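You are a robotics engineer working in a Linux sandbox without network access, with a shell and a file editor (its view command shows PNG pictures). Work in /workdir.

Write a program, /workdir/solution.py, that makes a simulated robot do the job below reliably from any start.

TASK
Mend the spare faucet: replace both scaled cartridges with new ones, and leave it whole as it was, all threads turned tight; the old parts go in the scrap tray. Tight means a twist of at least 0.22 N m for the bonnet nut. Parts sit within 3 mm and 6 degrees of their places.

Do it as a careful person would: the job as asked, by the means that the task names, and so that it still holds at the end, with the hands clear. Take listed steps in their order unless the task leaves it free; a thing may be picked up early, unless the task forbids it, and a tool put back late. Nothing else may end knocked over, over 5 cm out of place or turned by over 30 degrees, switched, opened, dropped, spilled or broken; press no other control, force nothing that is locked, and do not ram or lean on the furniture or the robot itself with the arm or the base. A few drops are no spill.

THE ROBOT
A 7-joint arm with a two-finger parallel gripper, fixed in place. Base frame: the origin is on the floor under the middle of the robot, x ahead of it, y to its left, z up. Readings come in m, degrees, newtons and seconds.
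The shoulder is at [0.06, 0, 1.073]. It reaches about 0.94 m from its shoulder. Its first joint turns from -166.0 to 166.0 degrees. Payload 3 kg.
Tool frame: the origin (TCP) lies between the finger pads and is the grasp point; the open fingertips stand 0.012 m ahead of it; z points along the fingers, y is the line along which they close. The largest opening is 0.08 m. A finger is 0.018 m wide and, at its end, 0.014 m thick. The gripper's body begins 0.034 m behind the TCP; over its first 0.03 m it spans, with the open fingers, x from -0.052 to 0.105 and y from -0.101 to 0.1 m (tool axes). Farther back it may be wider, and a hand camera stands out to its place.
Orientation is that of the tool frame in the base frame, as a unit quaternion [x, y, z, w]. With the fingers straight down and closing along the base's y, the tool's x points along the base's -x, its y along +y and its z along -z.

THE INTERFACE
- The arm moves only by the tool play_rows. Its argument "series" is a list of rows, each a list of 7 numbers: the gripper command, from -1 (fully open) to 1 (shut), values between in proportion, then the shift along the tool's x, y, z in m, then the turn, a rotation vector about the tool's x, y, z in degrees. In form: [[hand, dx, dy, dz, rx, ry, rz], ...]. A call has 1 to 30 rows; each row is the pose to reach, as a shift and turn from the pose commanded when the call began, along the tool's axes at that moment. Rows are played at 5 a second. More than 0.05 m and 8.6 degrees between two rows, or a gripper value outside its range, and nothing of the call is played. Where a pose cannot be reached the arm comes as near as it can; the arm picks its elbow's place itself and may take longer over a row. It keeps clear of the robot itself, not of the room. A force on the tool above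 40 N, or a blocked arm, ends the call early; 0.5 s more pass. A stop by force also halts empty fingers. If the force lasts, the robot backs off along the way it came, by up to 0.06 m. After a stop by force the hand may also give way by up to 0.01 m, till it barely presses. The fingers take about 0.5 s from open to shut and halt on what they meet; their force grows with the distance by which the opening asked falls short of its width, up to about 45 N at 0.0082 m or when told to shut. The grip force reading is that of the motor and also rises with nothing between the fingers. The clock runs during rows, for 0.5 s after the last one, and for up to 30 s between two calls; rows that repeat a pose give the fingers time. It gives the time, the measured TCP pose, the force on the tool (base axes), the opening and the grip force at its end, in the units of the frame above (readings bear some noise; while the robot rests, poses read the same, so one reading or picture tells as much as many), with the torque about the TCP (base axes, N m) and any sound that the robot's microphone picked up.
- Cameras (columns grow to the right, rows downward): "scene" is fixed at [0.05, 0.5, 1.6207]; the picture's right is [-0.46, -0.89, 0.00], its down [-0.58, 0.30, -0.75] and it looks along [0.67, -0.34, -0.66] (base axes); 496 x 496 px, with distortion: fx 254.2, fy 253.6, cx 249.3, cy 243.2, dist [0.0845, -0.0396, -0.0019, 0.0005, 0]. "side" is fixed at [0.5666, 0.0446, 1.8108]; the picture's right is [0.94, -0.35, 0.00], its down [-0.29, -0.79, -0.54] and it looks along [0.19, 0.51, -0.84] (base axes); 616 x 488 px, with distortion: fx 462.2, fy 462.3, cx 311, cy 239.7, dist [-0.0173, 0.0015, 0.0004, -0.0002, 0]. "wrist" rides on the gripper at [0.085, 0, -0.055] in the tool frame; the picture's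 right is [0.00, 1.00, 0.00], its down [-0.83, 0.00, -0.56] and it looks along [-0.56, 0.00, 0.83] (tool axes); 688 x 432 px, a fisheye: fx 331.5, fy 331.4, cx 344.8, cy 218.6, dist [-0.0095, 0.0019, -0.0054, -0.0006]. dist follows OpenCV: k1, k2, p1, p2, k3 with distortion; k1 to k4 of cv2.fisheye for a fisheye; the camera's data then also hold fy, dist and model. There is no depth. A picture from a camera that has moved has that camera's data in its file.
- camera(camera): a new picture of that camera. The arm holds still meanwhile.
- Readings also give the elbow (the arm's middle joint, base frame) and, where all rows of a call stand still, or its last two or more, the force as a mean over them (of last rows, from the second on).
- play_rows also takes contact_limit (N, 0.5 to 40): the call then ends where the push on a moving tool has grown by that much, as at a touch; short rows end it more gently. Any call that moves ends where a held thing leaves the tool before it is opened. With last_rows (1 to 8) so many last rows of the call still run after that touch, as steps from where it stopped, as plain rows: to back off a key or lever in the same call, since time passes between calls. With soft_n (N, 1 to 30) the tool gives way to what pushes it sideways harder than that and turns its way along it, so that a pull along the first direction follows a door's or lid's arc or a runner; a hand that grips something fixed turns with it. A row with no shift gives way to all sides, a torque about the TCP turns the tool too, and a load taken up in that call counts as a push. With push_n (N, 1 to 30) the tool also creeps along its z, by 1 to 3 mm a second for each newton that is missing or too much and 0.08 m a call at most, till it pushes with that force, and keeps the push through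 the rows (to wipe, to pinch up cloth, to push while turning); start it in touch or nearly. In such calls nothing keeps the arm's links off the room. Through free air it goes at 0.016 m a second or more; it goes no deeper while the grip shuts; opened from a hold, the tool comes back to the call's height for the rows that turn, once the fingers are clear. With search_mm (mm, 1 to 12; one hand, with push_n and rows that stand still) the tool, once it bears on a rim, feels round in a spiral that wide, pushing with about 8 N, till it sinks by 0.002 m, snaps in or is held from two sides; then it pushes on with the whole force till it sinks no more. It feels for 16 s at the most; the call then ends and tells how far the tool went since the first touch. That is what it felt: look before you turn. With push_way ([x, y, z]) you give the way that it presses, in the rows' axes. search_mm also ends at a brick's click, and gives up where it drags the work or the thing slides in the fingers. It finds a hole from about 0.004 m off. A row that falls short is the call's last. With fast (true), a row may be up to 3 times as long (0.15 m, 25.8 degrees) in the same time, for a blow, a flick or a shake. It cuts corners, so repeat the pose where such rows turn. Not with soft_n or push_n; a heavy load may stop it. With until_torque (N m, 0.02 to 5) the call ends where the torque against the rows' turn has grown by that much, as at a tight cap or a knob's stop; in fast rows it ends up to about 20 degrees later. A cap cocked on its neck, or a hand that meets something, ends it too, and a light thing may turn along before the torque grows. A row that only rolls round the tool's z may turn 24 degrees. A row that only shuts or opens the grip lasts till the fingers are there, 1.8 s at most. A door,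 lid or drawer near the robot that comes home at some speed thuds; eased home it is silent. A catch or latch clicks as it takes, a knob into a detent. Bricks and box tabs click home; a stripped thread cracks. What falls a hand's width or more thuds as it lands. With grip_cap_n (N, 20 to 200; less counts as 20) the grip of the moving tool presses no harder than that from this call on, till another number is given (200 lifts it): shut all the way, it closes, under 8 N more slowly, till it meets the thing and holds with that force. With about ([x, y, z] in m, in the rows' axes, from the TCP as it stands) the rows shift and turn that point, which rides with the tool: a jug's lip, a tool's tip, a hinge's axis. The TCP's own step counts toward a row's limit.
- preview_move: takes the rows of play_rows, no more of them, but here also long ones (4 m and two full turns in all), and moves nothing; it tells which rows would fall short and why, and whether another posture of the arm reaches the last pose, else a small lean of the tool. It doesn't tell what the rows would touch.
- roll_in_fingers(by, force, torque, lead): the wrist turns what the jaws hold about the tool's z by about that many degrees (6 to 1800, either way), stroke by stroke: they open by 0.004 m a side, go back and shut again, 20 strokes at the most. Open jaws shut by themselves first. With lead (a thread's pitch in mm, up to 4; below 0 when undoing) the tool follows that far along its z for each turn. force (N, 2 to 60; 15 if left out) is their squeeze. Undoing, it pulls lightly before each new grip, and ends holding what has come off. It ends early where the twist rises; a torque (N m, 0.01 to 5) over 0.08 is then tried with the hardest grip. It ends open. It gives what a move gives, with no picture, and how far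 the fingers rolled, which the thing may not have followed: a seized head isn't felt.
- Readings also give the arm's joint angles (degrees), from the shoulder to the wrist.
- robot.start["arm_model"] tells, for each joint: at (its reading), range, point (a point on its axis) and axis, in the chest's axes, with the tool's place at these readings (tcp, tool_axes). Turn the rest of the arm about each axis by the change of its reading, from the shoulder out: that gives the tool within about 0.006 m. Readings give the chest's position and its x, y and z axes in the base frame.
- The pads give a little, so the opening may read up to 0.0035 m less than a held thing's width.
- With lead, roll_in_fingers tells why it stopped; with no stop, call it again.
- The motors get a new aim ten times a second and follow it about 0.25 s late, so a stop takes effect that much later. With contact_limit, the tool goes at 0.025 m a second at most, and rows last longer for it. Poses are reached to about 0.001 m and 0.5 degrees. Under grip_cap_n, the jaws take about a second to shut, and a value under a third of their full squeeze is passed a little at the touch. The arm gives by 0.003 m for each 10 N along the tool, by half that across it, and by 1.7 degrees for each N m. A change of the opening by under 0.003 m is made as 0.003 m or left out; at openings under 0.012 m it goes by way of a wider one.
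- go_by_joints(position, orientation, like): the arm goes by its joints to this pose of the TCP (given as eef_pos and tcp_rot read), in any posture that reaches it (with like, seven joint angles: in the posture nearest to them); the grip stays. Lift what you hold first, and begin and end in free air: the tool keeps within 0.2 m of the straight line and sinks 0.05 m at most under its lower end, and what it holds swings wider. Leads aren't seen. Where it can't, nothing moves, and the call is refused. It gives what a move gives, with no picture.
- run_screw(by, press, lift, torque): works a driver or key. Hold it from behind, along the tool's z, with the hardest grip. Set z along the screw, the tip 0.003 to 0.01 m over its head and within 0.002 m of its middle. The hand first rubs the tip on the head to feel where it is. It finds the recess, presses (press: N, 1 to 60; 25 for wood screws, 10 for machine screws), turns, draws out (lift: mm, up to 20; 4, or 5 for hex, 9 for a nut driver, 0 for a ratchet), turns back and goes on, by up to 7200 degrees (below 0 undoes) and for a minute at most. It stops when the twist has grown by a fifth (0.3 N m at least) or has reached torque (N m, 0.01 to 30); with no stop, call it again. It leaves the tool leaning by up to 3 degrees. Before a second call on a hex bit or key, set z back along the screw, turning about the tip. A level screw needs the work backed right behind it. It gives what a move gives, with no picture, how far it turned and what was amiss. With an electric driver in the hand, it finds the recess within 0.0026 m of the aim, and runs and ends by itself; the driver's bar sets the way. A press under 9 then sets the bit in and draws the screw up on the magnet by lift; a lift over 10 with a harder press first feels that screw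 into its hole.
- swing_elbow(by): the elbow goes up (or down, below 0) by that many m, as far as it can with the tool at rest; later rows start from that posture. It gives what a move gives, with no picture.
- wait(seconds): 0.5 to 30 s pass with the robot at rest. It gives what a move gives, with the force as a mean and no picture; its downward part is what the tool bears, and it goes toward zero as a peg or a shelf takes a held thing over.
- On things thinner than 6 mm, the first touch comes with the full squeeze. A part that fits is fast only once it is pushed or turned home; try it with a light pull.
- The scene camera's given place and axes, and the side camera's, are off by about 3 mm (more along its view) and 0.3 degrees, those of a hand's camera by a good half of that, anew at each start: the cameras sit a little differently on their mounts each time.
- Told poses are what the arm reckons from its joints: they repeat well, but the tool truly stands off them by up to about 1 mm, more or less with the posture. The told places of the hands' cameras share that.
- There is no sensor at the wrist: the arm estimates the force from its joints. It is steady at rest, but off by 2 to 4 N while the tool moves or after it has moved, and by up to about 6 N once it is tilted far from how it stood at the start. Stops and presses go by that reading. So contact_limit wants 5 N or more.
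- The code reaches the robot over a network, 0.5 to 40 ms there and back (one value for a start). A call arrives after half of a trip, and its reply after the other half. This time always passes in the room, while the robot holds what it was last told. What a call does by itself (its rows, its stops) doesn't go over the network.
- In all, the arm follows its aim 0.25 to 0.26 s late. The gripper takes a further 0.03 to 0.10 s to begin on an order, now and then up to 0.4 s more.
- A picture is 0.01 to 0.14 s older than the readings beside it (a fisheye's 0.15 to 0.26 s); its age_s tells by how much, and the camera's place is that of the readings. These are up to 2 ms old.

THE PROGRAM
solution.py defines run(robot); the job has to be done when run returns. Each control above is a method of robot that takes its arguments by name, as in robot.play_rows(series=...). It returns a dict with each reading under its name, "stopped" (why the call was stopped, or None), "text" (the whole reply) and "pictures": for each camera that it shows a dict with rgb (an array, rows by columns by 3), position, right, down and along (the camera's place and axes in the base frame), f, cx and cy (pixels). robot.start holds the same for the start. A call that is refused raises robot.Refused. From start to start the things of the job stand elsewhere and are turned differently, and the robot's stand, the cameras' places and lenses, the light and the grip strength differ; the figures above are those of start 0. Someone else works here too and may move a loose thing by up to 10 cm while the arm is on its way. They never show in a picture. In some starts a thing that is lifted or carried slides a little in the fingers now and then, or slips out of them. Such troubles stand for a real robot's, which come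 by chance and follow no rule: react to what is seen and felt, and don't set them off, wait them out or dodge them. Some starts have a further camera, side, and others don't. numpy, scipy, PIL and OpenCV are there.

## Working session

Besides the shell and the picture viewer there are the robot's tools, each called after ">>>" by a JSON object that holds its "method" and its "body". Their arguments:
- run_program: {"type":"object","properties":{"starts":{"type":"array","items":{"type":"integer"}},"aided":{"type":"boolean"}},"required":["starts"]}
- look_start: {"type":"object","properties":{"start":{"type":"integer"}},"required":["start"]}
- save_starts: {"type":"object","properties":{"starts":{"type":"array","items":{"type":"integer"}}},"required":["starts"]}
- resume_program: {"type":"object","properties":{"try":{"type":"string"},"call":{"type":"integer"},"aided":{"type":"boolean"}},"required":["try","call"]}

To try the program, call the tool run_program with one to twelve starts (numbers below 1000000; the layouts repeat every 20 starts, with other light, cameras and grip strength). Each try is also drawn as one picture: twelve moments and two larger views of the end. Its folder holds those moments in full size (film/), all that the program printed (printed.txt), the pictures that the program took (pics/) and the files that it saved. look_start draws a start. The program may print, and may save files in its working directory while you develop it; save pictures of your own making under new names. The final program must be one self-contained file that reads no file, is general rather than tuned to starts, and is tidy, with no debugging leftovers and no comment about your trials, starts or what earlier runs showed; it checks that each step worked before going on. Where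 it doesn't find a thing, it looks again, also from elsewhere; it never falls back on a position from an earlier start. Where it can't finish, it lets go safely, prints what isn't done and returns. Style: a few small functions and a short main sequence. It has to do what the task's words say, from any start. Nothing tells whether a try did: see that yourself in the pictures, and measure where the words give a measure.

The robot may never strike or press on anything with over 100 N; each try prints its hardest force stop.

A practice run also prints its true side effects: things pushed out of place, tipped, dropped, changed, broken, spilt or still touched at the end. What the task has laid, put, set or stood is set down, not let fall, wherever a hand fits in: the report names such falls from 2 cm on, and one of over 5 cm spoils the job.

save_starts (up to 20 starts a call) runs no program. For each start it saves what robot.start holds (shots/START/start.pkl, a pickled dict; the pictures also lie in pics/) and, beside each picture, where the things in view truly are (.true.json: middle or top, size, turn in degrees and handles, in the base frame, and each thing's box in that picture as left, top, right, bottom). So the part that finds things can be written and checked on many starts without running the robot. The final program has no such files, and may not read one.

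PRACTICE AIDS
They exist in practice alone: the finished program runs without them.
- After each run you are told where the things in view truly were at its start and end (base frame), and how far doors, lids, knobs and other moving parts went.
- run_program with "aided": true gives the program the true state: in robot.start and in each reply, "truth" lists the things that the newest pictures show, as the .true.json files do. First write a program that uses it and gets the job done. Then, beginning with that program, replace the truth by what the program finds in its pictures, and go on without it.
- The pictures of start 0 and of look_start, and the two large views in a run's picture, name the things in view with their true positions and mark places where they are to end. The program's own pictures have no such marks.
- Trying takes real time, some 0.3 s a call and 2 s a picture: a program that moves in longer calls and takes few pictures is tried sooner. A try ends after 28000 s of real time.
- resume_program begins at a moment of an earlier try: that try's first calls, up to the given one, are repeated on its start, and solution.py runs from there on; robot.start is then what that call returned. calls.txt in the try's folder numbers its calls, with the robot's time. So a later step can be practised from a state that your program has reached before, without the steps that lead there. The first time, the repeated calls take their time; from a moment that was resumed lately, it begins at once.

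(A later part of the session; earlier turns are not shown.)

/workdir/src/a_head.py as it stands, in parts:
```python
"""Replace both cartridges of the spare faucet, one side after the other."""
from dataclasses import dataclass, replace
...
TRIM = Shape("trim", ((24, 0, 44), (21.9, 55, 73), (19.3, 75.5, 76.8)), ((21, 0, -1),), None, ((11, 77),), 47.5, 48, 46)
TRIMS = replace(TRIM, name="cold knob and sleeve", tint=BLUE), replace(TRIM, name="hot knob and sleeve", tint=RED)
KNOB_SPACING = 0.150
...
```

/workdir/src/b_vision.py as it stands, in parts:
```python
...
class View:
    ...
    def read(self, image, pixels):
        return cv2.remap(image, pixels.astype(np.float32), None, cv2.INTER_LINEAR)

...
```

```bash
cd /workdir; cat > lg.py <<'E'
import sys,re
# lg.py dir [from to] : condensed log; with range prints all lines
d=sys.argv[1]; L=open(f'runs/{d}/log.txt').read().split('\n')
def num(l):
    m=re.match(r'\s*#?(\d+) ',l); return int(m.group(1)) if m else -1
def short(l):
    l=re.sub(r"\{'contact_limit': (\d+)\}",r'L\1',l); l=re.sub(r' q4=\S+ q7=\S+','',l); l=l.replace(', ',',').replace('stopped in row','stop').replace('knob and sleeve','trim').replace(' cartridge','').replace('tilt ','t')
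    l=re.sub(r'(-?\d+\.\d\d)\d+(?=[,\]]| )',lambda m:m.group(0) if abs(float(m.group(0)))<1.3 and 'hang' not in l and 'nominal' not in l else m.group(1)[:-1],l)
    return l.strip()[:190]
if len(sys.argv)>3:
    for l in L:
        if int(sys.argv[2])<=num(l)<=int(sys.argv[3]): print(short(l))
else:
    pat=sys.argv[2] if len(sys.argv)>2 else r'^   #|heard|stops so|left the|^[A-Z ]'
    for l in L:
        if re.search(pat,l): print(short(l))
E
python3 lg.py 026_start18
```

```text
#28 [39] mount [0.1201,-0.6362,-2.7,-1.9,-2.1,-0.3455] [[0.5029,0.2666,0.9508],[0.5063,0.4163,0.9508]] ERR [-0.1,-0.4,-0.2] t0 ERR [0.3,-0.7,-0.2] t0
#28 [39]s [0.4376,0.4402,0.5277,0.8598] [0.4004,0.623,0.4425,0.8624] [0.1212,0.2715,0.0915,0.8512] [0.1113,0.266,0.0407,0.8579] [0.0688,0.3122,0.068,0.8624]
#29 [68] grip hot trim [43.0,0.0] 4
#31 [72] see hot trim [0.5068,0.4165,0.9058] moved [0.5625,0.125,0.0] match 0.5215 ERR [0.8,-0.5,-0.2] t0
39 [81.5] lift hot trim n=2  p=[0.5068,0.4167,0.96] yaw=42.9 lean=-0.3 F=[-0.7,-1.6,-0.4] Mz=-0.05 w=0.0459 gf=39.3 heard: pop
#43 [85] hang hot trim [-0.0,0.1,1.5,1.6] 0.3 ERR [2.2,1.2,-0.2] t0
#43 [85] nominal [0.0,0.0,47.9] ERR [1.4,0.2,0.9] t0
#43 [85] spot hot trim [0.6225,0.3025,0.9073,42.9,-0.1485] room 3 spare 0.021
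#46 [91] hang hot trim [0.0,0.3,1.0,2.0] 0.2 ERR [2.3,1.6,0.3] t0
#46 [91] nominal [0.0,0.0,47.9] ERR [1.5,0.3,0.9] t0
#48 [95] gap [0.278,1.0726,-0.0006]
#50 [97] stroke 33.9 72
#54 [101] see bonnet nut [0.5062,0.4166,0.9178] moved [-0.625,0.125,0.0] match 0.6698 ERR [0.2,-0.4,0.3] t0
#128 [194] hang bonnet nut [0.5,0.25,-1.0,0.25] 0.8 ERR [-0.5,-0.4,1.1] t0
#128 [194] nominal [0.1,0.0,25.2] ERR [-0.3,0.0,0.9] t0
#128 [194] spot bonnet nut [0.4125,0.5875,0.8858,76.4,-0.3963] room 4 spare 0.0222
#131 [199] hang bonnet nut [0.5,-0.0,-1.1,0.3] 0.9 ERR [-0.4,-0.1,0.9] t0
#131 [199] nominal [0.1,0.0,25.2] ERR [-0.3,0.3,0.5] t0
#135 [204] gap [0.0979,0.8911,0.5993]
#138 [207] grip scaled [43.0,0.0] 4
#141 [211] see scaled [0.5065,0.4161,0.9058] moved [0.3125,-0.4375,0.0] match 0.4805 ERR [-0.5,0.1,-0.2] t0
#152 [222] hang scaled [-2.1,0.0,1.1,0.3] 0.5 ERR [1.7,1.2,-0.6] t0
#152 [222] nominal [0.1,0.0,56.3] ERR [-0.4,-0.7,0.3] t0
#156 [227] tray [0.4754,0.1246,0.8598] 0.0123 [[0.47,0.13,0.872]]
#156 [227] spot scaled [0.4725,0.1225,0.9198,43.3,0.2131] room 4 spare 0.0294
#158 [229] hang scaled [-0.6,0.0,0.9,2.0] 0.5 ERR [1.9,1.9,-0.4] t0
#158 [229] nominal [0.1,0.0,56.3] ERR [-0.2,-0.1,0.2] t0
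#162 [234] gap [0.4645,0.2778,-0.2003]
#165 [237] grip new [54.2,0.0] 4
#169 [243] see new [0.4397,0.5275,0.8598] moved [-0.5,-0.25,0.0] match 0.5006 ERR [-0.3,0.5,-0.2] t0
#180 [254] hang new [-0.25,0.0,0.0,0.6] 0.5 ERR [0.3,1.8,-0.3] t0
#180 [254] nominal [0.8,-0.0,55.7] ERR [-0.5,0.7,-0.1] t0
#183 [257] hang new [1.6,0.1,-0.8,4.75] 0.4 ERR [2.0,2.5,1.2] t0
#183 [257] nominal [0.8,-0.0,55.7] ERR [-0.4,0.1,0.4] t0
#183 [257] see valve body [0.5077,0.4176,0.9058] moved [1.1875,1.5,0.0] match 0.48
#186 [262] gap [-0.3955,-0.1245,17.4]
#189 [264] hang new [-0.3,0.0,0.25,1.0] 0.4 ERR [1.1,1.7,-0.4] t0
#189 [264] nominal [0.8,-0.0,55.7] ERR [-0.3,0.4,-0.0] t0
#189 [264] see valve body [0.5074,0.4177,0.9058] moved [-0.25,0.0625,0.0] match 0.489
#192 [268] gap [-0.1455,-0.187,17.6]
#195 [270] hang new [0.8,0.0,-0.4,3.75] 0.4 ERR [2.7,3.0,-0.2] t0
#195 [270] nominal [0.8,-0.0,55.7] ERR [0.2,0.6,-0.6] t0
#195 [270] see valve body [0.508,0.4177,0.9058] moved [0.5625,0.0,0.0] match 0.5083
#200 [276] gap [0.7884,0.0367,16.8]
#203 [278] hang new [-1.1,0.0,0.6,0.3] 0.5 ERR [1.8,1.6,-1.1] t0
#203 [278] nominal [0.8,-0.0,55.7] ERR [0.3,0.1,-0.2] t0
#203 [278] see valve body [0.5078,0.4179,0.9058] moved [-0.1875,0.1875,0.0] match 0.4782
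#208 [284] gap [0.3831,0.0019,21.6]
#211 [286] hang new [1.9,0.0,-1.25,4.8] 0.4 ERR [3.0,1.8,0.9] t1
#211 [286] nominal [0.8,-0.0,55.7] ERR [0.6,-0.4,-0.3] t1
#211 [286] see valve body [0.5082,0.4175,0.9058] moved [0.375,-0.375,0.0] match 0.5026
#215 [292] gap [0.4973,0.8479,14.3]
217 [298.6] push n=6 L24 p=[0.5083,0.4179,0.9613] yaw=43.2 lean=-0.9 F=[-2.5,-4.5,3.8] Mz=-0.08 w=0.0079 gf=39.0 stops so far: 1,the hardest at 43 N | stop 5: the force on the tool passed it
218 [300.0] push n=1  p=[0.5082,0.4178,0.9612] yaw=43.2 lean=-0.9 F=[0.5,-1.3,0.7] Mz=-0.04 w=0.0208 gf=0.1 stops so far: 1,the hardest at 43 N
219 [301.1] push n=3  p=[0.5088,0.4178,1.0015] yaw=43.2 lean=-0.9 F=[0.2,-0.7,0.6] Mz=-0.03 w=0.0208 gf=0.1 stops so far: 1,the hardest at 43 N
220 [302.0] push n=1  p=[0.5088,0.4179,1.0014] yaw=43.2 lean=-0.9 F=[0.3,-0.7,0.6] Mz=-0.05 w=0.0 gf=30.4 stops so far: 1,the hardest at 43 N
221 [303.0] push n=2 L12 p=[0.5089,0.4178,1.0016] yaw=43.1 lean=0.0 F=[0.3,-1.4,0.2] Mz=-0.07 w=0.0 gf=30.4 stops so far: 1,the hardest at 43 N
222 [303.9] push n=2 L12 p=[0.5078,0.4179,1.0018] yaw=43.1 lean=0.0 F=[0.2,-1.1,0.4] Mz=-0.05 w=0.0 gf=30.7 stops so far: 1,the hardest at 43 N
223 [304.8] push n=2 L12 p=[0.5078,0.4178,1.0006] yaw=43.1 lean=0.0 F=[-0.2,-1.0,0.8] Mz=-0.09 w=0.0 gf=30.8 stops so far: 1,the hardest at 43 N
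224 [306.4] push n=3 L6 p=[0.508,0.4176,0.9862] yaw=43.7 lean=-0.2 F=[0.5,-1.2,2.3] Mz=0.05 w=0.0 gf=30.2 stops so far: 1,the hardest at 43 N | stop 2: TOUCH
225 [310.2] push n=22 L26 p=[0.5083,0.4177,0.9862] yaw=43.7 lean=-0.4 F=[-0.6,-2.7,4.6] Mz=0.07 w=0.0 gf=30.2 stops so far: 1,the hardest at 43 N | stop 16: TOUCH
226 [311.1] push n=2  p=[0.508,0.4171,1.0008] yaw=43.7 lean=-0.1 F=[-0.6,-0.8,0.9] Mz=-0.03 w=0.0 gf=30.3 stops so far: 1,the hardest at 43 N
#226 [311] stem top 0.0004
227 [312.2] grasp bonnet nut n=1  p=[0.508,0.4171,1.0008] yaw=43.7 lean=-0.1 F=[-0.5,-0.8,0.9] Mz=-0.02 w=0.0479 gf=0.0 stops so far: 1,the hardest at 43 N
#227 [312] grip bonnet nut [76.3,0.0] 4
228 [314.6] grasp bonnet nut n=8  p=[0.4132,0.5877,1.0003] yaw=76.1 lean=0.1 F=[1.4,-1.2,1.4] Mz=0.0 w=0.0479 gf=0.1 stops so far: 1,the hardest at 43 N
229 [316.0] grasp bonnet nut n=4  p=[0.4123,0.5878,0.9149] yaw=76.5 lean=-0.2 F=[-1.1,-0.6,0.4] Mz=0.03 w=0.0479 gf=0.0 stops so far: 1,the hardest at 43 N
#230 [316] see bonnet nut [0.4124,0.5871,0.8598] moved [-0.0625,-0.375,0.0] match 1.0176 ERR [-0.6,-0.9,0.3] t0
231 [317.1] grasp bonnet nut n=2 L12 p=[0.412,0.5871,0.9067] yaw=76.0 lean=0.3 F=[-0.1,-0.5,0.9] Mz=0.02 w=0.0479 gf=0.0 stops so far: 1,the hardest at 43 N
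232 [318.7] grasp bonnet nut n=2 L8 p=[0.4133,0.5866,0.8861] yaw=76.6 lean=-0.3 F=[0.0,-1.4,0.5] Mz=0.11 w=0.0479 gf=0.1 stops so far: 1,the hardest at 43 N
233 [319.7] grasp bonnet nut n=1  p=[0.4133,0.5866,0.8861] yaw=76.6 lean=-0.3 F=[0.3,-1.5,0.6] Mz=0.09 w=0.0343 gf=39.1 stops so far: 1,the hardest at 43 N
234 [320.6] lift bonnet nut n=2  p=[0.4132,0.5867,0.8879] yaw=76.6 lean=-0.3 F=[-0.1,-1.2,0.4] Mz=0.03 w=0.0343 gf=38.8 stops so far: 1,the hardest at 43 N
235 [321.5] lift bonnet nut n=2  p=[0.4134,0.5868,0.8897] yaw=76.6 lean=-0.3 F=[0.8,-1.1,-0.8] Mz=-0.07 w=0.0343 gf=39.1 stops so far: 1,the hardest at 43 N
236 [322.4] lift bonnet nut n=2  p=[0.4131,0.5866,0.8915] yaw=76.6 lean=-0.3 F=[1.2,-1.1,-0.2] Mz=-0.2 w=0.0343 gf=38.7 stops so far: 1,the hardest at 43 N
237 [323.4] lift bonnet nut n=2  p=[0.4132,0.5866,0.8936] yaw=76.6 lean=-0.3 F=[0.9,-1.3,0.2] Mz=-0.21 w=0.0343 gf=38.8 stops so far: 1,the hardest at 43 N
238 [324.6] lift bonnet nut n=2 L35 p=[0.4135,0.5865,0.9064] yaw=76.6 lean=-0.3 F=[1.2,-1.2,-0.3] Mz=-0.07 w=0.0343 gf=39.4 stops so far: 1,the hardest at 43 N
239 [325.5] lift bonnet nut n=2  p=[0.4133,0.5875,0.914] yaw=76.6 lean=-0.3 F=[0.9,-2.0,-0.7] Mz=0.0 w=0.0343 gf=39.5 stops so far: 1,the hardest at 43 N
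#240 [326] hang bonnet nut [-0.8,0.0,-0.8,0.0] 1.0 ERR [0.5,0.3,1.4] t0
#240 [326] nominal [-0.1,0.0,26.3] ERR [0.4,-0.2,0.2] t0
241 [327.7] offer bonnet nut n=5  p=[0.4131,0.587,1.0153] yaw=76.6 lean=-0.3 F=[1.4,-1.0,0.0] Mz=-0.03 w=0.0343 gf=38.9 stops so far: 1,the hardest at 43 N
242 [329.8] offer bonnet nut n=8  p=[0.5081,0.4176,1.0282] yaw=105.5 lean=-0.3 F=[-0.5,-0.6,0.0] Mz=0.03 w=0.0343 gf=38.8 stops so far: 1,the hardest at 43 N
#243 [330] hang bonnet nut [-0.3,-0.1,-1.0,-0.1] 0.9 ERR [0.0,-0.1,0.7] t0
#243 [330] nominal [-0.1,0.0,26.3] ERR [-0.1,-0.1,-0.6] t0
#243 [330] see new [0.5079,0.417,0.9058] moved [-0.25,-0.5,0.0] match 0.391 ERR [0.9,0.0,-0.2] t1
244 [331.4] offer bonnet nut n=2 L12 p=[0.5081,0.4165,1.0154] yaw=106.0 lean=-0.3 F=[0.2,-1.3,-0.5] Mz=0.07 w=0.0343 gf=39.5 stops so far: 1,the hardest at 43 N
245 [332.3] offer bonnet nut n=2 L12 p=[0.5079,0.4166,1.0166] yaw=106.5 lean=-0.1 F=[0.4,-1.3,0.4] Mz=0.07 w=0.0343 gf=38.9 stops so far: 1,the hardest at 43 N
246 [333.2] offer bonnet nut n=2 L12 p=[0.5081,0.4166,1.0164] yaw=106.0 lean=-0.3 F=[0.3,-1.3,0.3] Mz=-0.06 w=0.0343 gf=39.6 stops so far: 1,the hardest at 43 N
247 [336.8] offer bonnet nut n=4 L6 p=[0.5073,0.4159,0.9497] yaw=105.5 lean=-0.0 F=[-3.2,-4.0,-5.0] Mz=0.0 w=0.0343 gf=39.5 stops so far: 1,the hardest at 43 N | stop 3: TOUCH
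248 [337.8] offer bonnet nut n=2 L6 p=[0.508,0.4166,0.9499] yaw=105.6 lean=-0.2 F=[-1.2,-2.7,1.8] Mz=-0.04 w=0.0343 gf=38.8 stops so far: 1,the hardest at 43 N | stop 1: TOUCH
#248 [338] gap [-0.0278,-0.1241,5.8]
249 [339.3] screw n=5 {'until_torque': 0.25} p=[0.5072,0.4168,0.9492] yaw=30.7 lean=-0.3 F=[-2.7,-5.7,0.6] Mz=0.05 w=0.0343 gf=39.2 stops so far: 1,the hardest at 43 N
250 [340.7] screw n=1  p=[0.5072,0.4168,0.9492] yaw=30.7 lean=-0.3 F=[1.2,-1.1,-0.1] Mz=0.03 w=0.0446 gf=0.0 stops so far: 1,the hardest at 43 N
251 [342.2] screw n=5  p=[0.508,0.4176,0.9497] yaw=105.8 lean=-0.4 F=[1.3,-0.3,2.1] Mz=0.02 w=0.0446 gf=0.0 stops so far: 1,the hardest at 43 N
252 [343.1] screw n=1  p=[0.5079,0.4172,0.9497] yaw=105.9 lean=-0.3 F=[0.1,-1.3,2.4] Mz=-0.08 w=0.0353 gf=39.0 stops so far: 1,the hardest at 43 N
253 [345.1] screw n=5 {'until_torque': 0.25} p=[0.5079,0.4171,0.9493] yaw=31.0 lean=-0.2 F=[0.4,-1.0,1.1] Mz=0.02 w=0.0353 gf=39.2 stops so far: 1,the hardest at 43 N
254 [346.0] screw n=1  p=[0.5079,0.4171,0.9493] yaw=31.0 lean=-0.2 F=[0.6,-1.3,1.0] Mz=0.06 w=0.0442 gf=0.1 stops so far: 1,the hardest at 43 N
255 [347.5] screw n=5  p=[0.5079,0.4172,0.9492] yaw=105.8 lean=-0.6 F=[0.3,-0.9,0.8] Mz=0.0 w=0.0442 gf=0.1 stops so far: 1,the hardest at 43 N
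256 [348.4] screw n=1  p=[0.5078,0.4172,0.9492] yaw=105.8 lean=-0.6 F=[0.1,-1.1,0.9] Mz=-0.01 w=0.0343 gf=39.1 stops so far: 1,the hardest at 43 N
257 [350.0] screw n=5 {'until_torque': 0.25} p=[0.5078,0.417,0.9486] yaw=30.9 lean=-0.4 F=[-0.2,-2.1,1.2] Mz=-0.07 w=0.0343 gf=39.0 stops so far: 1,the hardest at 43 N
258 [350.9] screw n=1  p=[0.508,0.4169,0.9487] yaw=31.0 lean=0.0 F=[0.4,-1.8,1.1] Mz=-0.08 w=0.0446 gf=0.1 stops so far: 1,the hardest at 43 N
259 [352.4] screw n=5  p=[0.5087,0.4173,0.949] yaw=105.8 lean=-0.3 F=[-0.1,-0.6,0.5] Mz=-0.03 w=0.0446 gf=0.1 stops so far: 1,the hardest at 43 N
260 [353.4] screw n=1  p=[0.5081,0.4172,0.9486] yaw=105.7 lean=-0.3 F=[-0.3,-0.8,0.7] Mz=-0.01 w=0.0353 gf=38.8 stops so far: 1,the hardest at 43 N
261 [354.9] screw n=5 {'until_torque': 0.25} p=[0.5083,0.4171,0.9482] yaw=30.9 lean=-0.4 F=[1.1,-2.3,2.2] Mz=-0.12 w=0.0353 gf=39.0 stops so far: 1,the hardest at 43 N
262 [355.9] screw n=1  p=[0.5083,0.4172,0.9482] yaw=30.9 lean=-0.4 F=[0.8,-1.9,2.1] Mz=-0.06 w=0.0442 gf=0.0 stops so far: 1,the hardest at 43 N
263 [357.4] screw n=5  p=[0.5082,0.4173,0.9482] yaw=105.8 lean=-0.1 F=[0.9,-0.9,0.4] Mz=-0.02 w=0.0442 gf=0.0 stops so far: 1,the hardest at 43 N
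264 [358.3] screw n=1  p=[0.5081,0.4173,0.9482] yaw=105.8 lean=-0.1 F=[0.9,-0.8,0.5] Mz=-0.02 w=0.0343 gf=38.9 stops so far: 1,the hardest at 43 N
265 [359.8] screw n=5 {'until_torque': 0.25} p=[0.5083,0.4169,0.9478] yaw=30.7 lean=-0.3 F=[0.8,-0.3,1.8] Mz=0.05 w=0.0343 gf=39.0 stops so far: 1,the hardest at 43 N
266 [360.8] screw n=1  p=[0.5083,0.4168,0.9478] yaw=30.7 lean=-0.3 F=[0.3,-0.2,1.9] Mz=0.08 w=0.0446 gf=0.0 stops so far: 1,the hardest at 43 N
267 [362.3] screw n=5  p=[0.5083,0.417,0.9479] yaw=105.8 lean=-0.2 F=[0.8,-1.9,2.0] Mz=-0.12 w=0.0446 gf=0.1 stops so far: 1,the hardest at 43 N
268 [363.7] screw n=1  p=[0.5082,0.4167,0.948] yaw=106.0 lean=-0.2 F=[0.8,-1.9,1.9] Mz=-0.17 w=0.0353 gf=39.0 stops so far: 1,the hardest at 43 N
269 [364.9] screw n=5 {'until_torque': 0.25} p=[0.5081,0.4167,0.9478] yaw=71.8 lean=-0.2 F=[0.4,-2.6,2.2] Mz=0.07 w=0.0353 gf=38.9 stops so far: 1,the hardest at 43 N | stop 3: the torque gr
#269 [365] turned 408.9 [0.21,-0.07,0.07]
270 [365.8] screw n=2  p=[0.5081,0.4167,0.9478] yaw=70.0 lean=-0.3 F=[0.1,-1.9,2.0] Mz=0.0 w=0.0353 gf=38.8 stops so far: 1,the hardest at 43 N
271 [366.8] screw n=2  p=[0.5081,0.4167,0.9478] yaw=67.8 lean=-0.3 F=[-0.4,-0.9,2.0] Mz=0.0 w=0.0353 gf=39.1 stops so far: 1,the hardest at 43 N
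272 [367.7] screw n=2  p=[0.5081,0.4167,0.9478] yaw=65.8 lean=-0.3 F=[-0.9,-1.3,1.2] Mz=0.02 w=0.0353 gf=38.8 stops so far: 1,the hardest at 43 N
273 [368.6] screw n=2  p=[0.5081,0.4167,0.9478] yaw=64.1 lean=-0.3 F=[-0.2,-0.7,0.8] Mz=0.06 w=0.0353 gf=39.8 stops so far: 1,the hardest at 43 N
274 [369.6] screw n=2  p=[0.5081,0.4167,0.9478] yaw=61.7 lean=-0.3 F=[-0.1,-0.7,0.8] Mz=0.0 w=0.0353 gf=39.0 stops so far: 1,the hardest at 43 N
275 [370.5] screw n=2  p=[0.5081,0.4167,0.9477] yaw=60.1 lean=-0.3 F=[0.3,-0.8,0.8] Mz=0.04 w=0.0353 gf=39.0 stops so far: 1,the hardest at 43 N
276 [371.4] screw n=2  p=[0.5081,0.4167,0.9477] yaw=57.8 lean=-0.3 F=[0.2,-1.3,0.7] Mz=-0.02 w=0.0353 gf=38.8 stops so far: 1,the hardest at 43 N
277 [372.3] screw n=2  p=[0.5081,0.4167,0.9477] yaw=55.9 lean=-0.3 F=[0.9,-1.4,0.7] Mz=-0.01 w=0.0353 gf=38.7 stops so far: 1,the hardest at 43 N
278 [373.3] screw n=1  p=[0.5081,0.4167,0.9477] yaw=55.9 lean=-0.3 F=[0.8,-1.1,0.6] Mz=-0.05 w=0.0482 gf=0.2 stops so far: 1,the hardest at 43 N
279 [374.4] screw n=3  p=[0.5078,0.4171,1.002] yaw=55.9 lean=-0.3 F=[0.6,-1.4,0.6] Mz=-0.02 w=0.0482 gf=0.3 stops so far: 1,the hardest at 43 N
280 [375.3] grasp hot trim n=1  p=[0.5077,0.4171,1.002] yaw=55.9 lean=-0.3 F=[0.7,-1.4,0.5] Mz=-0.01 w=0.0614 gf=0.0 stops so far: 1,the hardest at 43 N
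#280 [375] grip hot trim [43.0,0.0] 3
281 [377.7] grasp hot trim n=7  p=[0.6228,0.3016,1.0006] yaw=42.7 lean=0.3 F=[1.7,-1.5,0.8] Mz=-0.04 w=0.0614 gf=0.1 stops so far: 1,the hardest at 43 N
282 [378.8] grasp hot trim n=3  p=[0.6223,0.3033,0.9649] yaw=43.2 lean=-0.1 F=[1.2,-1.6,1.3] Mz=-0.08 w=0.0614 gf=0.1 stops so far: 1,the hardest at 43 N
#283 [379] see hot trim [0.6218,0.3029,0.8598] moved [-0.75,0.4375,0.0] match 0.5263 ERR [-0.2,-0.1,0.8] t0
284 [380.2] grasp hot trim n=2 L12 p=[0.6226,0.3021,0.957] yaw=43.2 lean=-0.1 F=[1.2,-1.2,2.1] Mz=0.02 w=0.0614 gf=0.1 stops so far: 1,the hardest at 43 N
285 [381.1] grasp hot trim n=2 L12 p=[0.6213,0.3033,0.9573] yaw=43.2 lean=-0.1 F=[1.4,-0.6,1.9] Mz=0.02 w=0.0614 gf=0.1 stops so far: 1,the hardest at 43 N
286 [382.0] grasp hot trim n=2 L12 p=[0.6215,0.3032,0.9562] yaw=42.7 lean=0.2 F=[0.8,0.0,2.1] Mz=0.03 w=0.0614 gf=0.1 stops so far: 1,the hardest at 43 N
287 [384.7] grasp hot trim n=3 L8 p=[0.6217,0.3027,0.9072] yaw=43.2 lean=-0.2 F=[0.7,-0.9,1.4] Mz=0.1 w=0.0614 gf=0.1 stops so far: 1,the hardest at 43 N
288 [386.2] grasp hot trim n=1  p=[0.6218,0.3027,0.9072] yaw=43.2 lean=-0.2 F=[0.8,-0.9,1.5] Mz=0.08 w=0.0459 gf=38.7 stops so far: 1,the hardest at 43 N
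289 [387.1] lift hot trim n=2  p=[0.6225,0.303,0.9085] yaw=43.3 lean=0.0 F=[1.3,-1.3,0.2] Mz=-0.01 w=0.0459 gf=39.0 stops so far: 1,the hardest at 43 N
290 [388.0] lift hot trim n=2  p=[0.6226,0.3029,0.9115] yaw=43.3 lean=0.0 F=[0.6,-1.8,0.0] Mz=-0.1 w=0.0459 gf=38.6 stops so far: 1,the hardest at 43 N
< truncated lines 136-428 >
...net nut n=2 L6 p=[0.5035,0.2674,0.9489] yaw=141.8 lean=-0.3 F=[-2.6,-2.8,3.0] Mz=0.18 w=0.0353 gf=39.1 stops so far: 2,the hardest at 43 N | stop 1: TOUCH
#541 [711] gap [-0.5351,-0.42,5.0]
542 [712.5] screw n=5 {'until_torque': 0.25} p=[0.5039,0.2675,0.9485] yaw=67.2 lean=0.0 F=[-3.1,-2.6,3.1] Mz=-0.02 w=0.0353 gf=39.3 stops so far: 2,the hardest at 43 N
543 [713.9] screw n=1  p=[0.5038,0.2675,0.9484] yaw=67.2 lean=0.0 F=[0.7,-1.9,1.2] Mz=-0.04 w=0.0442 gf=0.1 stops so far: 2,the hardest at 43 N
544 [715.4] screw n=5  p=[0.5048,0.2675,0.9485] yaw=141.9 lean=0.0 F=[0.2,-2.1,0.6] Mz=0.0 w=0.0442 gf=0.1 stops so far: 2,the hardest at 43 N
545 [716.8] screw n=1  p=[0.5044,0.2669,0.9486] yaw=141.9 lean=0.1 F=[-0.4,-4.8,0.8] Mz=0.09 w=0.0343 gf=38.8 stops so far: 2,the hardest at 43 N
546 [718.4] screw n=5 {'until_torque': 0.25} p=[0.5036,0.2668,0.9479] yaw=67.2 lean=0.1 F=[-3.6,-5.4,1.6] Mz=-0.07 w=0.0343 gf=38.4 stops so far: 2,the hardest at 43 N
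547 [719.7] screw n=1  p=[0.5036,0.2668,0.9479] yaw=67.2 lean=0.1 F=[0.5,-1.2,0.4] Mz=-0.02 w=0.0446 gf=0.1 stops so far: 2,the hardest at 43 N
548 [721.2] screw n=5  p=[0.5044,0.2677,0.9481] yaw=141.9 lean=0.1 F=[0.0,-1.2,0.9] Mz=-0.03 w=0.0446 gf=0.1 stops so far: 2,the hardest at 43 N
549 [722.2] screw n=1  p=[0.5041,0.2673,0.9482] yaw=141.9 lean=0.1 F=[-3.2,-1.9,1.4] Mz=0.0 w=0.0353 gf=39.4 stops so far: 2,the hardest at 43 N
550 [723.7] screw n=5 {'until_torque': 0.25} p=[0.5037,0.2672,0.9476] yaw=67.0 lean=0.3 F=[-2.3,-1.2,2.7] Mz=-0.01 w=0.0353 gf=39.0 stops so far: 2,the hardest at 43 N
551 [724.6] screw n=1  p=[0.5043,0.2677,0.9478] yaw=67.0 lean=0.1 F=[0.7,-1.0,1.8] Mz=0.07 w=0.0442 gf=0.0 stops so far: 2,the hardest at 43 N
552 [726.2] screw n=5  p=[0.5044,0.2678,0.9479] yaw=142.2 lean=0.1 F=[1.0,-2.3,1.4] Mz=0.02 w=0.0442 gf=0.1 stops so far: 2,the hardest at 43 N
553 [727.5] screw n=1  p=[0.5041,0.2673,0.9479] yaw=142.2 lean=0.0 F=[0.4,-1.9,1.3] Mz=0.01 w=0.0343 gf=39.1 stops so far: 2,the hardest at 43 N
554 [729.0] screw n=5 {'until_torque': 0.25} p=[0.5039,0.2673,0.9475] yaw=66.7 lean=0.1 F=[-2.5,-2.5,1.8] Mz=-0.03 w=0.0343 gf=38.8 stops so far: 2,the hardest at 43 N
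555 [730.0] screw n=1  p=[0.5048,0.2673,0.9475] yaw=66.8 lean=-0.1 F=[0.6,-2.0,1.8] Mz=0.06 w=0.0446 gf=0.1 stops so far: 2,the hardest at 43 N
556 [731.5] screw n=5  p=[0.5047,0.2676,0.9474] yaw=142.2 lean=0.3 F=[-0.5,-2.3,0.2] Mz=0.04 w=0.0446 gf=0.0 stops so far: 2,the hardest at 43 N
557 [732.4] screw n=1  p=[0.5044,0.2672,0.9473] yaw=142.2 lean=0.3 F=[-0.8,-5.1,0.7] Mz=0.06 w=0.0353 gf=39.2 stops so far: 2,the hardest at 43 N
558 [733.9] screw n=5 {'until_torque': 0.25} p=[0.5039,0.2668,0.9471] yaw=67.2 lean=0.3 F=[-2.8,-4.5,2.2] Mz=0.01 w=0.0353 gf=39.3 stops so far: 2,the hardest at 43 N
559 [735.3] screw n=1  p=[0.5039,0.2668,0.9471] yaw=67.2 lean=0.3 F=[1.2,-1.2,1.3] Mz=0.01 w=0.0442 gf=0.1 stops so far: 2,the hardest at 43 N
560 [736.8] screw n=5  p=[0.5043,0.268,0.9468] yaw=141.9 lean=0.3 F=[0.8,-0.6,0.5] Mz=-0.1 w=0.0442 gf=0.1 stops so far: 2,the hardest at 43 N
561 [738.2] screw n=1  p=[0.5041,0.2676,0.9467] yaw=141.8 lean=0.3 F=[0.8,-0.5,0.4] Mz=-0.04 w=0.0343 gf=39.1 stops so far: 2,the hardest at 43 N
562 [739.8] screw n=5 {'until_torque': 0.25} p=[0.5043,0.2676,0.9463] yaw=67.0 lean=0.3 F=[0.3,-2.5,1.2] Mz=-0.06 w=0.0343 gf=38.3 stops so far: 2,the hardest at 43 N
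563 [740.5] screw n=1  p=[0.5043,0.2675,0.9463] yaw=67.0 lean=0.2 F=[0.5,-2.2,0.7] Mz=-0.07 w=0.0446 gf=0.0 stops so far: 2,the hardest at 43 N
564 [742.0] screw n=5  p=[0.5043,0.2675,0.9462] yaw=142.1 lean=0.1 F=[0.7,-1.6,2.7] Mz=0.0 w=0.0446 gf=0.0 stops so far: 2,the hardest at 43 N
565 [743.5] screw n=1  p=[0.5042,0.2674,0.9462] yaw=141.9 lean=0.1 F=[0.6,-1.8,2.6] Mz=0.02 w=0.0353 gf=38.9 stops so far: 2,the hardest at 43 N
566 [745.0] screw n=5 {'until_torque': 0.25} p=[0.5042,0.2674,0.9458] yaw=67.0 lean=0.3 F=[-0.4,-1.8,0.3] Mz=0.02 w=0.0353 gf=39.2 stops so far: 2,the hardest at 43 N
567 [745.9] screw n=1  p=[0.5042,0.2674,0.9458] yaw=67.0 lean=0.3 F=[-0.3,-1.7,0.3] Mz=0.03 w=0.0442 gf=0.1 stops so far: 2,the hardest at 43 N
568 [747.5] screw n=5  p=[0.5041,0.2676,0.9458] yaw=142.1 lean=0.1 F=[0.0,-1.7,2.1] Mz=0.17 w=0.0442 gf=0.2 stops so far: 2,the hardest at 43 N
569 [748.4] screw n=1  p=[0.5041,0.2675,0.9458] yaw=142.1 lean=0.1 F=[-0.4,-2.1,2.3] Mz=0.17 w=0.0343 gf=38.4 stops so far: 2,the hardest at 43 N
570 [749.9] screw n=5 {'until_torque': 0.25} p=[0.5042,0.2676,0.9455] yaw=66.9 lean=0.2 F=[1.0,-1.3,0.2] Mz=-0.03 w=0.0343 gf=38.9 stops so far: 2,the hardest at 43 N
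571 [750.8] screw n=1  p=[0.5042,0.2676,0.9455] yaw=67.0 lean=0.2 F=[1.0,-1.1,0.0] Mz=-0.04 w=0.0446 gf=0.1 stops so far: 2,the hardest at 43 N
572 [752.4] screw n=5  p=[0.5042,0.2676,0.9455] yaw=142.1 lean=0.0 F=[1.1,-2.3,0.8] Mz=0.1 w=0.0446 gf=0.1 stops so far: 2,the hardest at 43 N
573 [753.8] screw n=1  p=[0.5041,0.2674,0.9455] yaw=142.1 lean=0.0 F=[1.2,-2.2,0.7] Mz=0.12 w=0.0353 gf=39.6 stops so far: 2,the hardest at 43 N
574 [755.3] screw n=5 {'until_torque': 0.25} p=[0.5041,0.2675,0.9451] yaw=66.9 lean=0.1 F=[0.4,-0.7,1.4] Mz=-0.04 w=0.0353 gf=39.0 stops so far: 2,the hardest at 43 N
575 [756.3] screw n=1  p=[0.5041,0.2674,0.945] yaw=67.0 lean=0.1 F=[0.6,-0.9,1.3] Mz=0.01 w=0.0442 gf=0.0 stops so far: 2,the hardest at 43 N
576 [757.8] screw n=5  p=[0.5047,0.2679,0.945] yaw=142.1 lean=0.1 F=[0.4,-1.7,0.2] Mz=0.03 w=0.0442 gf=0.2 stops so far: 2,the hardest at 43 N
577 [758.7] screw n=1  p=[0.5045,0.2674,0.9449] yaw=142.0 lean=0.1 F=[-0.9,-3.4,0.2] Mz=0.06 w=0.0343 gf=39.2 stops so far: 2,the hardest at 43 N
578 [760.3] screw n=5 {'until_torque': 0.25} p=[0.5043,0.2674,0.9445] yaw=67.2 lean=0.1 F=[1.0,-1.7,0.3] Mz=-0.04 w=0.0343 gf=38.8 stops so far: 2,the hardest at 43 N
579 [761.2] screw n=1  p=[0.5043,0.2674,0.9445] yaw=67.2 lean=0.1 F=[1.6,-1.6,0.2] Mz=-0.01 w=0.0446 gf=0.0 stops so far: 2,the hardest at 43 N
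580 [762.7] screw n=5  p=[0.5042,0.2678,0.9445] yaw=142.2 lean=-0.0 F=[-0.4,-1.2,1.4] Mz=-0.01 w=0.0446 gf=0.0 stops so far: 2,the hardest at 43 N
581 [763.6] screw n=1  p=[0.5041,0.2677,0.9445] yaw=142.0 lean=0.0 F=[-1.2,-2.2,1.6] Mz=-0.09 w=0.0353 gf=39.1 stops so far: 2,the hardest at 43 N
582 [766.0] screw n=5 {'until_torque': 0.25} p=[0.5044,0.2679,0.9442] yaw=67.2 lean=0.1 F=[2.2,-2.3,1.6] Mz=-0.01 w=0.0353 gf=39.1 stops so far: 2,the hardest at 43 N
583 [766.9] screw n=1  p=[0.5044,0.2679,0.9442] yaw=67.2 lean=0.1 F=[1.3,-2.3,1.6] Mz=0.03 w=0.0442 gf=0.1 stops so far: 2,the hardest at 43 N
584 [768.5] screw n=5  p=[0.5045,0.2679,0.9444] yaw=142.2 lean=0.0 F=[-0.3,-0.6,0.9] Mz=0.06 w=0.0442 gf=0.0 stops so far: 2,the hardest at 43 N
585 [769.4] screw n=1  p=[0.5043,0.2676,0.9443] yaw=142.1 lean=0.0 F=[-0.6,-0.8,1.3] Mz=0.08 w=0.0343 gf=38.0 stops so far: 2,the hardest at 43 N
586 [770.9] screw n=5 {'until_torque': 0.25} p=[0.5044,0.2676,0.9439] yaw=66.9 lean=0.1 F=[1.4,-2.1,1.3] Mz=-0.04 w=0.0343 gf=38.8 stops so far: 2,the hardest at 43 N
587 [771.8] screw n=1  p=[0.5043,0.2677,0.9439] yaw=66.9 lean=0.1 F=[0.2,-2.2,1.0] Mz=0.01 w=0.0446 gf=0.1 stops so far: 2,the hardest at 43 N
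588 [773.4] screw n=5  p=[0.5046,0.2677,0.9441] yaw=142.0 lean=-0.0 F=[0.4,-2.5,0.5] Mz=0.09 w=0.0446 gf=0.0 stops so far: 2,the hardest at 43 N
589 [774.8] screw n=1  p=[0.5044,0.2675,0.9441] yaw=142.1 lean=0.1 F=[0.5,-2.3,0.6] Mz=0.01 w=0.0353 gf=38.5 stops so far: 2,the hardest at 43 N
590 [778.9] screw n=16 {'until_torque': 0.25} p=[0.5043,0.2675,0.9437] yaw=67.2 lean=0.1 F=[0.4,-1.7,0.9] Mz=0.11 w=0.0353 gf=38.4 stops so far: 2,the hardest at 43 N
591 [780.2] screw n=1  p=[0.5043,0.2675,0.9437] yaw=67.2 lean=0.1 F=[0.4,-1.4,0.9] Mz=0.09 w=0.0442 gf=0.1 stops so far: 2,the hardest at 43 N
592 [781.7] screw n=5  p=[0.5044,0.2675,0.9438] yaw=141.9 lean=0.0 F=[0.2,-0.6,1.5] Mz=-0.03 w=0.0442 gf=0.1 stops so far: 2,the hardest at 43 N
593 [783.1] screw n=1  p=[0.5044,0.2676,0.9438] yaw=141.9 lean=0.0 F=[0.1,-0.7,1.6] Mz=0.01 w=0.0343 gf=38.9 stops so far: 2,the hardest at 43 N
594 [788.1] screw n=16 {'until_torque': 0.25} p=[0.5043,0.2675,0.9431] yaw=67.0 lean=0.1 F=[0.0,-1.9,1.1] Mz=0.09 w=0.0343 gf=38.2 stops so far: 2,the hardest at 43 N
595 [789.0] screw n=1  p=[0.5043,0.2674,0.9431] yaw=67.0 lean=0.1 F=[-0.1,-2.0,1.1] Mz=0.07 w=0.0446 gf=0.1 stops so far: 2,the hardest at 43 N
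596 [790.5] screw n=5  p=[0.5044,0.2678,0.9433] yaw=142.1 lean=-0.0 F=[1.5,-1.7,0.4] Mz=-0.07 w=0.0446 gf=0.1 stops so far: 2,the hardest at 43 N
597 [792.0] screw n=1  p=[0.5042,0.2676,0.9433] yaw=142.1 lean=-0.0 F=[1.4,-1.9,0.2] Mz=-0.06 w=0.0353 gf=38.9 stops so far: 2,the hardest at 43 N
598 [795.0] screw n=16 {'until_torque': 0.25} p=[0.5043,0.2677,0.9431] yaw=107.6 lean=0.2 F=[1.4,-1.0,1.9] Mz=-0.11 w=0.0353 gf=38.9 stops so far: 2,the hardest at 43 N | stop 8: the torque 
#598 [795] turned 1084.1 [0.02,0.26,-0.11]
599 [795.9] screw n=2  p=[0.5043,0.2677,0.9431] yaw=106.5 lean=0.2 F=[-0.9,-2.9,3.2] Mz=0.16 w=0.0353 gf=38.5 stops so far: 2,the hardest at 43 N
600 [796.8] screw n=2  p=[0.5043,0.2677,0.9431] yaw=104.5 lean=0.0 F=[-0.6,-1.9,0.9] Mz=0.21 w=0.0353 gf=38.6 stops so far: 2,the hardest at 43 N
601 [797.7] screw n=2  p=[0.5043,0.2678,0.9431] yaw=102.8 lean=0.1 F=[0.5,-1.3,1.3] Mz=0.36 w=0.0353 gf=39.3 stops so far: 2,the hardest at 43 N
602 [798.7] screw n=2  p=[0.5043,0.2678,0.9431] yaw=100.6 lean=0.1 F=[0.8,-1.0,1.2] Mz=0.31 w=0.0353 gf=39.2 stops so far: 2,the hardest at 43 N
603 [799.6] screw n=2  p=[0.5043,0.2678,0.9431] yaw=98.4 lean=0.2 F=[-0.6,-1.0,2.0] Mz=0.31 w=0.0353 gf=38.8 stops so far: 2,the hardest at 43 N
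604 [800.5] screw n=2  p=[0.5043,0.2679,0.9431] yaw=96.6 lean=0.0 F=[-0.3,-1.2,1.1] Mz=0.07 w=0.035 gf=37.9 stops so far: 2,the hardest at 43 N
605 [801.5] screw n=2  p=[0.5043,0.2679,0.9431] yaw=94.5 lean=0.0 F=[0.5,-1.3,1.4] Mz=0.18 w=0.035 gf=37.3 stops so far: 2,the hardest at 43 N
606 [802.4] screw n=2  p=[0.5043,0.2679,0.9431] yaw=92.3 lean=0.0 F=[-1.5,-1.8,2.2] Mz=0.1 w=0.0347 gf=37.0 stops so far: 2,the hardest at 43 N
607 [803.3] screw n=1  p=[0.5043,0.2679,0.9431] yaw=92.1 lean=0.0 F=[-0.8,-1.2,1.7] Mz=0.02 w=0.0479 gf=0.0 stops so far: 2,the hardest at 43 N
608 [804.4] screw n=3  p=[0.5044,0.2677,1.0022] yaw=92.1 lean=0.0 F=[-0.7,-1.7,1.1] Mz=-0.04 w=0.0479 gf=0.1 stops so far: 2,the hardest at 43 N
609 [805.4] grasp cold trim n=1  p=[0.5044,0.2677,1.0021] yaw=92.1 lean=0.0 F=[-0.8,-1.7,1.2] Mz=-0.04 w=0.0607 gf=0.1 stops so far: 2,the hardest at 43 N
#609 [805] grip cold trim [40.9,0.0] 3
610 [807.7] grasp cold trim n=8  p=[0.5042,0.2678,0.9764] yaw=40.9 lean=0.1 F=[0.6,-0.9,1.8] Mz=0.04 w=0.0607 gf=0.1 stops so far: 2,the hardest at 43 N
611 [809.4] grasp cold trim n=6  p=[0.6229,0.3021,0.9765] yaw=40.9 lean=0.1 F=[0.5,-1.1,0.5] Mz=0.14 w=0.0607 gf=0.1 stops so far: 2,the hardest at 43 N
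612 [810.4] grasp cold trim n=2  p=[0.622,0.3026,0.9651] yaw=40.9 lean=0.1 F=[0.2,-1.2,0.6] Mz=0.1 w=0.0607 gf=0.0 stops so far: 2,the hardest at 43 N
#613 [810] see cold trim [0.6221,0.3027,0.8598] moved [-0.375,0.1875,0.0] match 0.4987 ERR [0.1,-0.3,0.8] t0
614 [811.7] grasp cold trim n=2 L12 p=[0.622,0.3029,0.9569] yaw=40.9 lean=0.1 F=[-0.7,-1.0,1.2] Mz=0.0 w=0.0607 gf=0.0 stops so far: 2,the hardest at 43 N
615 [814.4] grasp cold trim n=3 L8 p=[0.623,0.303,0.9071] yaw=40.9 lean=0.1 F=[1.9,-1.2,1.2] Mz=0.15 w=0.0607 gf=0.0 stops so far: 2,the hardest at 43 N
616 [815.8] grasp cold trim n=1  p=[0.6223,0.3028,0.9068] yaw=40.9 lean=-0.2 F=[1.9,-0.8,0.8] Mz=0.01 w=0.0459 gf=39.0 stops so far: 2,the hardest at 43 N
617 [816.8] lift cold trim n=2  p=[0.6223,0.3025,0.9085] yaw=40.9 lean=-0.2 F=[1.3,-1.0,-0.3] Mz=-0.03 w=0.0459 gf=39.5 stops so far: 2,the hardest at 43 N
618 [817.7] lift cold trim n=2  p=[0.6227,0.3033,0.9112] yaw=40.9 lean=-0.2 F=[1.4,-0.2,-0.5] Mz=0.06 w=0.0459 gf=39.5 stops so far: 2,the hardest at 43 N
619 [818.6] lift cold trim n=2  p=[0.6222,0.3031,0.9135] yaw=40.9 lean=-0.2 F=[1.1,-1.2,-1.0] Mz=-0.06 w=0.0459 gf=39.0 stops so far: 2,the hardest at 43 N
620 [819.5] lift cold trim n=2  p=[0.6224,0.303,0.9151] yaw=40.9 lean=-0.2 F=[0.7,-1.3,-0.9] Mz=-0.11 w=0.0459 gf=39.1 stops so far: 2,the hardest at 43 N
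621 [820.8] lift cold trim n=2 L35 p=[0.6224,0.303,0.9272] yaw=40.9 lean=-0.2 F=[0.1,-0.9,-0.5] Mz=-0.01 w=0.0459 gf=39.2 stops so far: 2,the hardest at 43 N
622 [821.7] lift cold trim n=2  p=[0.6225,0.302,0.9347] yaw=40.9 lean=-0.2 F=[-0.5,-1.8,0.2] Mz=0.05 w=0.0459 gf=38.3 stops so far: 2,the hardest at 43 N
#623 [822] hang cold trim [-0.6,0.25,0.8,2.0] 0.2 ERR [2.2,1.7,-0.6] t0
#623 [822] nominal [0.3,0.0,46.9] ERR [0.4,-0.2,0.7] t0
624 [824.4] offer cold trim n=5  p=[0.6228,0.3024,1.0359] yaw=40.9 lean=0.0 F=[-0.2,-2.3,-1.0] Mz=-0.07 w=0.0459 gf=38.6 stops so far: 2,the hardest at 43 N
625 [826.1] offer cold trim n=6  p=[0.5037,0.2677,1.0477] yaw=46.2 lean=-0.3 F=[0.5,-1.3,-0.8] Mz=0.12 w=0.0459 gf=38.9 stops so far: 2,the hardest at 43 N
#626 [826] hang cold trim [-0.8,0.25,0.8,2.0] 0.3 ERR [2.3,1.7,-0.6] t0
#626 [826] nominal [0.3,0.0,46.9] ERR [0.6,-0.4,0.7] t0
#626 [826] see bonnet nut [0.5048,0.2683,0.9178] moved [1.1875,0.1875,0.0] match 0.5244 ERR [0.8,0.3,0.3] t0
627 [828.2] offer cold trim n=2 L12 p=[0.5053,0.2683,1.0365] yaw=46.2 lean=-0.4 F=[0.8,-1.0,0.2] Mz=0.17 w=0.0459 gf=39.0 stops so far: 2,the hardest at 43 N
628 [829.1] offer cold trim n=2 L12 p=[0.5053,0.2683,1.0362] yaw=46.2 lean=-0.4 F=[0.7,-1.0,0.3] Mz=0.18 w=0.0459 gf=39.4 stops so far: 2,the hardest at 43 N
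629 [830.1] offer cold trim n=2 L12 p=[0.5046,0.2689,1.0349] yaw=45.6 lean=-0.0 F=[1.6,-1.2,0.0] Mz=0.16 w=0.0459 gf=39.6 stops so far: 2,the hardest at 43 N
630 [834.4] offer cold trim n=5 L15 p=[0.5047,0.2684,0.9532] yaw=46.1 lean=-0.2 F=[-1.2,-2.4,3.0] Mz=-0.02 w=0.0459 gf=39.2 stops so far: 2,the hardest at 43 N | stop 5: TOUCH
#630 [834] gap [-0.2445,-0.084,0.4016]
631 [835.3] offer cold trim n=1  p=[0.5047,0.2684,0.9531] yaw=46.1 lean=-0.2 F=[0.2,-1.9,1.5] Mz=-0.01 w=0.0611 gf=0.1 stops so far: 2,the hardest at 43 N
632 [836.5] offer cold trim n=3  p=[0.5048,0.2688,1.0102] yaw=46.1 lean=-0.2 F=[-0.2,-0.1,-0.2] Mz=-0.1 w=0.0611 gf=0.0 stops so far: 2,the hardest at 43 N
633 [837.4] offer cold trim n=1  p=[0.5048,0.2687,1.0102] yaw=46.1 lean=-0.2 F=[-0.2,-0.1,-0.2] Mz=-0.08 w=0.0 gf=30.4 stops so far: 2,the hardest at 43 N
634 [838.8] offer cold trim n=3 L6 p=[0.5054,0.2687,0.9979] yaw=46.1 lean=-0.2 F=[0.7,-0.4,2.5] Mz=-0.03 w=0.0 gf=30.8 stops so far: 2,the hardest at 43 N | stop 2: TOUCH
635 [842.4] offer cold trim n=22 L24 p=[0.506,0.2686,0.997] yaw=46.1 lean=-0.1 F=[-0.5,-3.5,4.6] Mz=0.07 w=0.0 gf=30.2 heard: snap | stops so far: 2,the hardest at 43 N | stop 15: TOUCH
636 [843.3] offer cold trim n=2  p=[0.5044,0.2694,1.0092] yaw=46.1 lean=-0.3 F=[1.7,-1.4,1.3] Mz=-0.01 w=0.0 gf=30.2 stops so far: 2,the hardest at 43 N
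#636 [843] knob top 0.0002
637 [844.8] offer cold trim n=5  p=[0.5046,0.2689,1.1095] yaw=46.2 lean=-0.1 F=[-0.6,-1.2,1.0] Mz=0.08 w=0.0 gf=30.4 stops so far: 2,the hardest at 43 N
```

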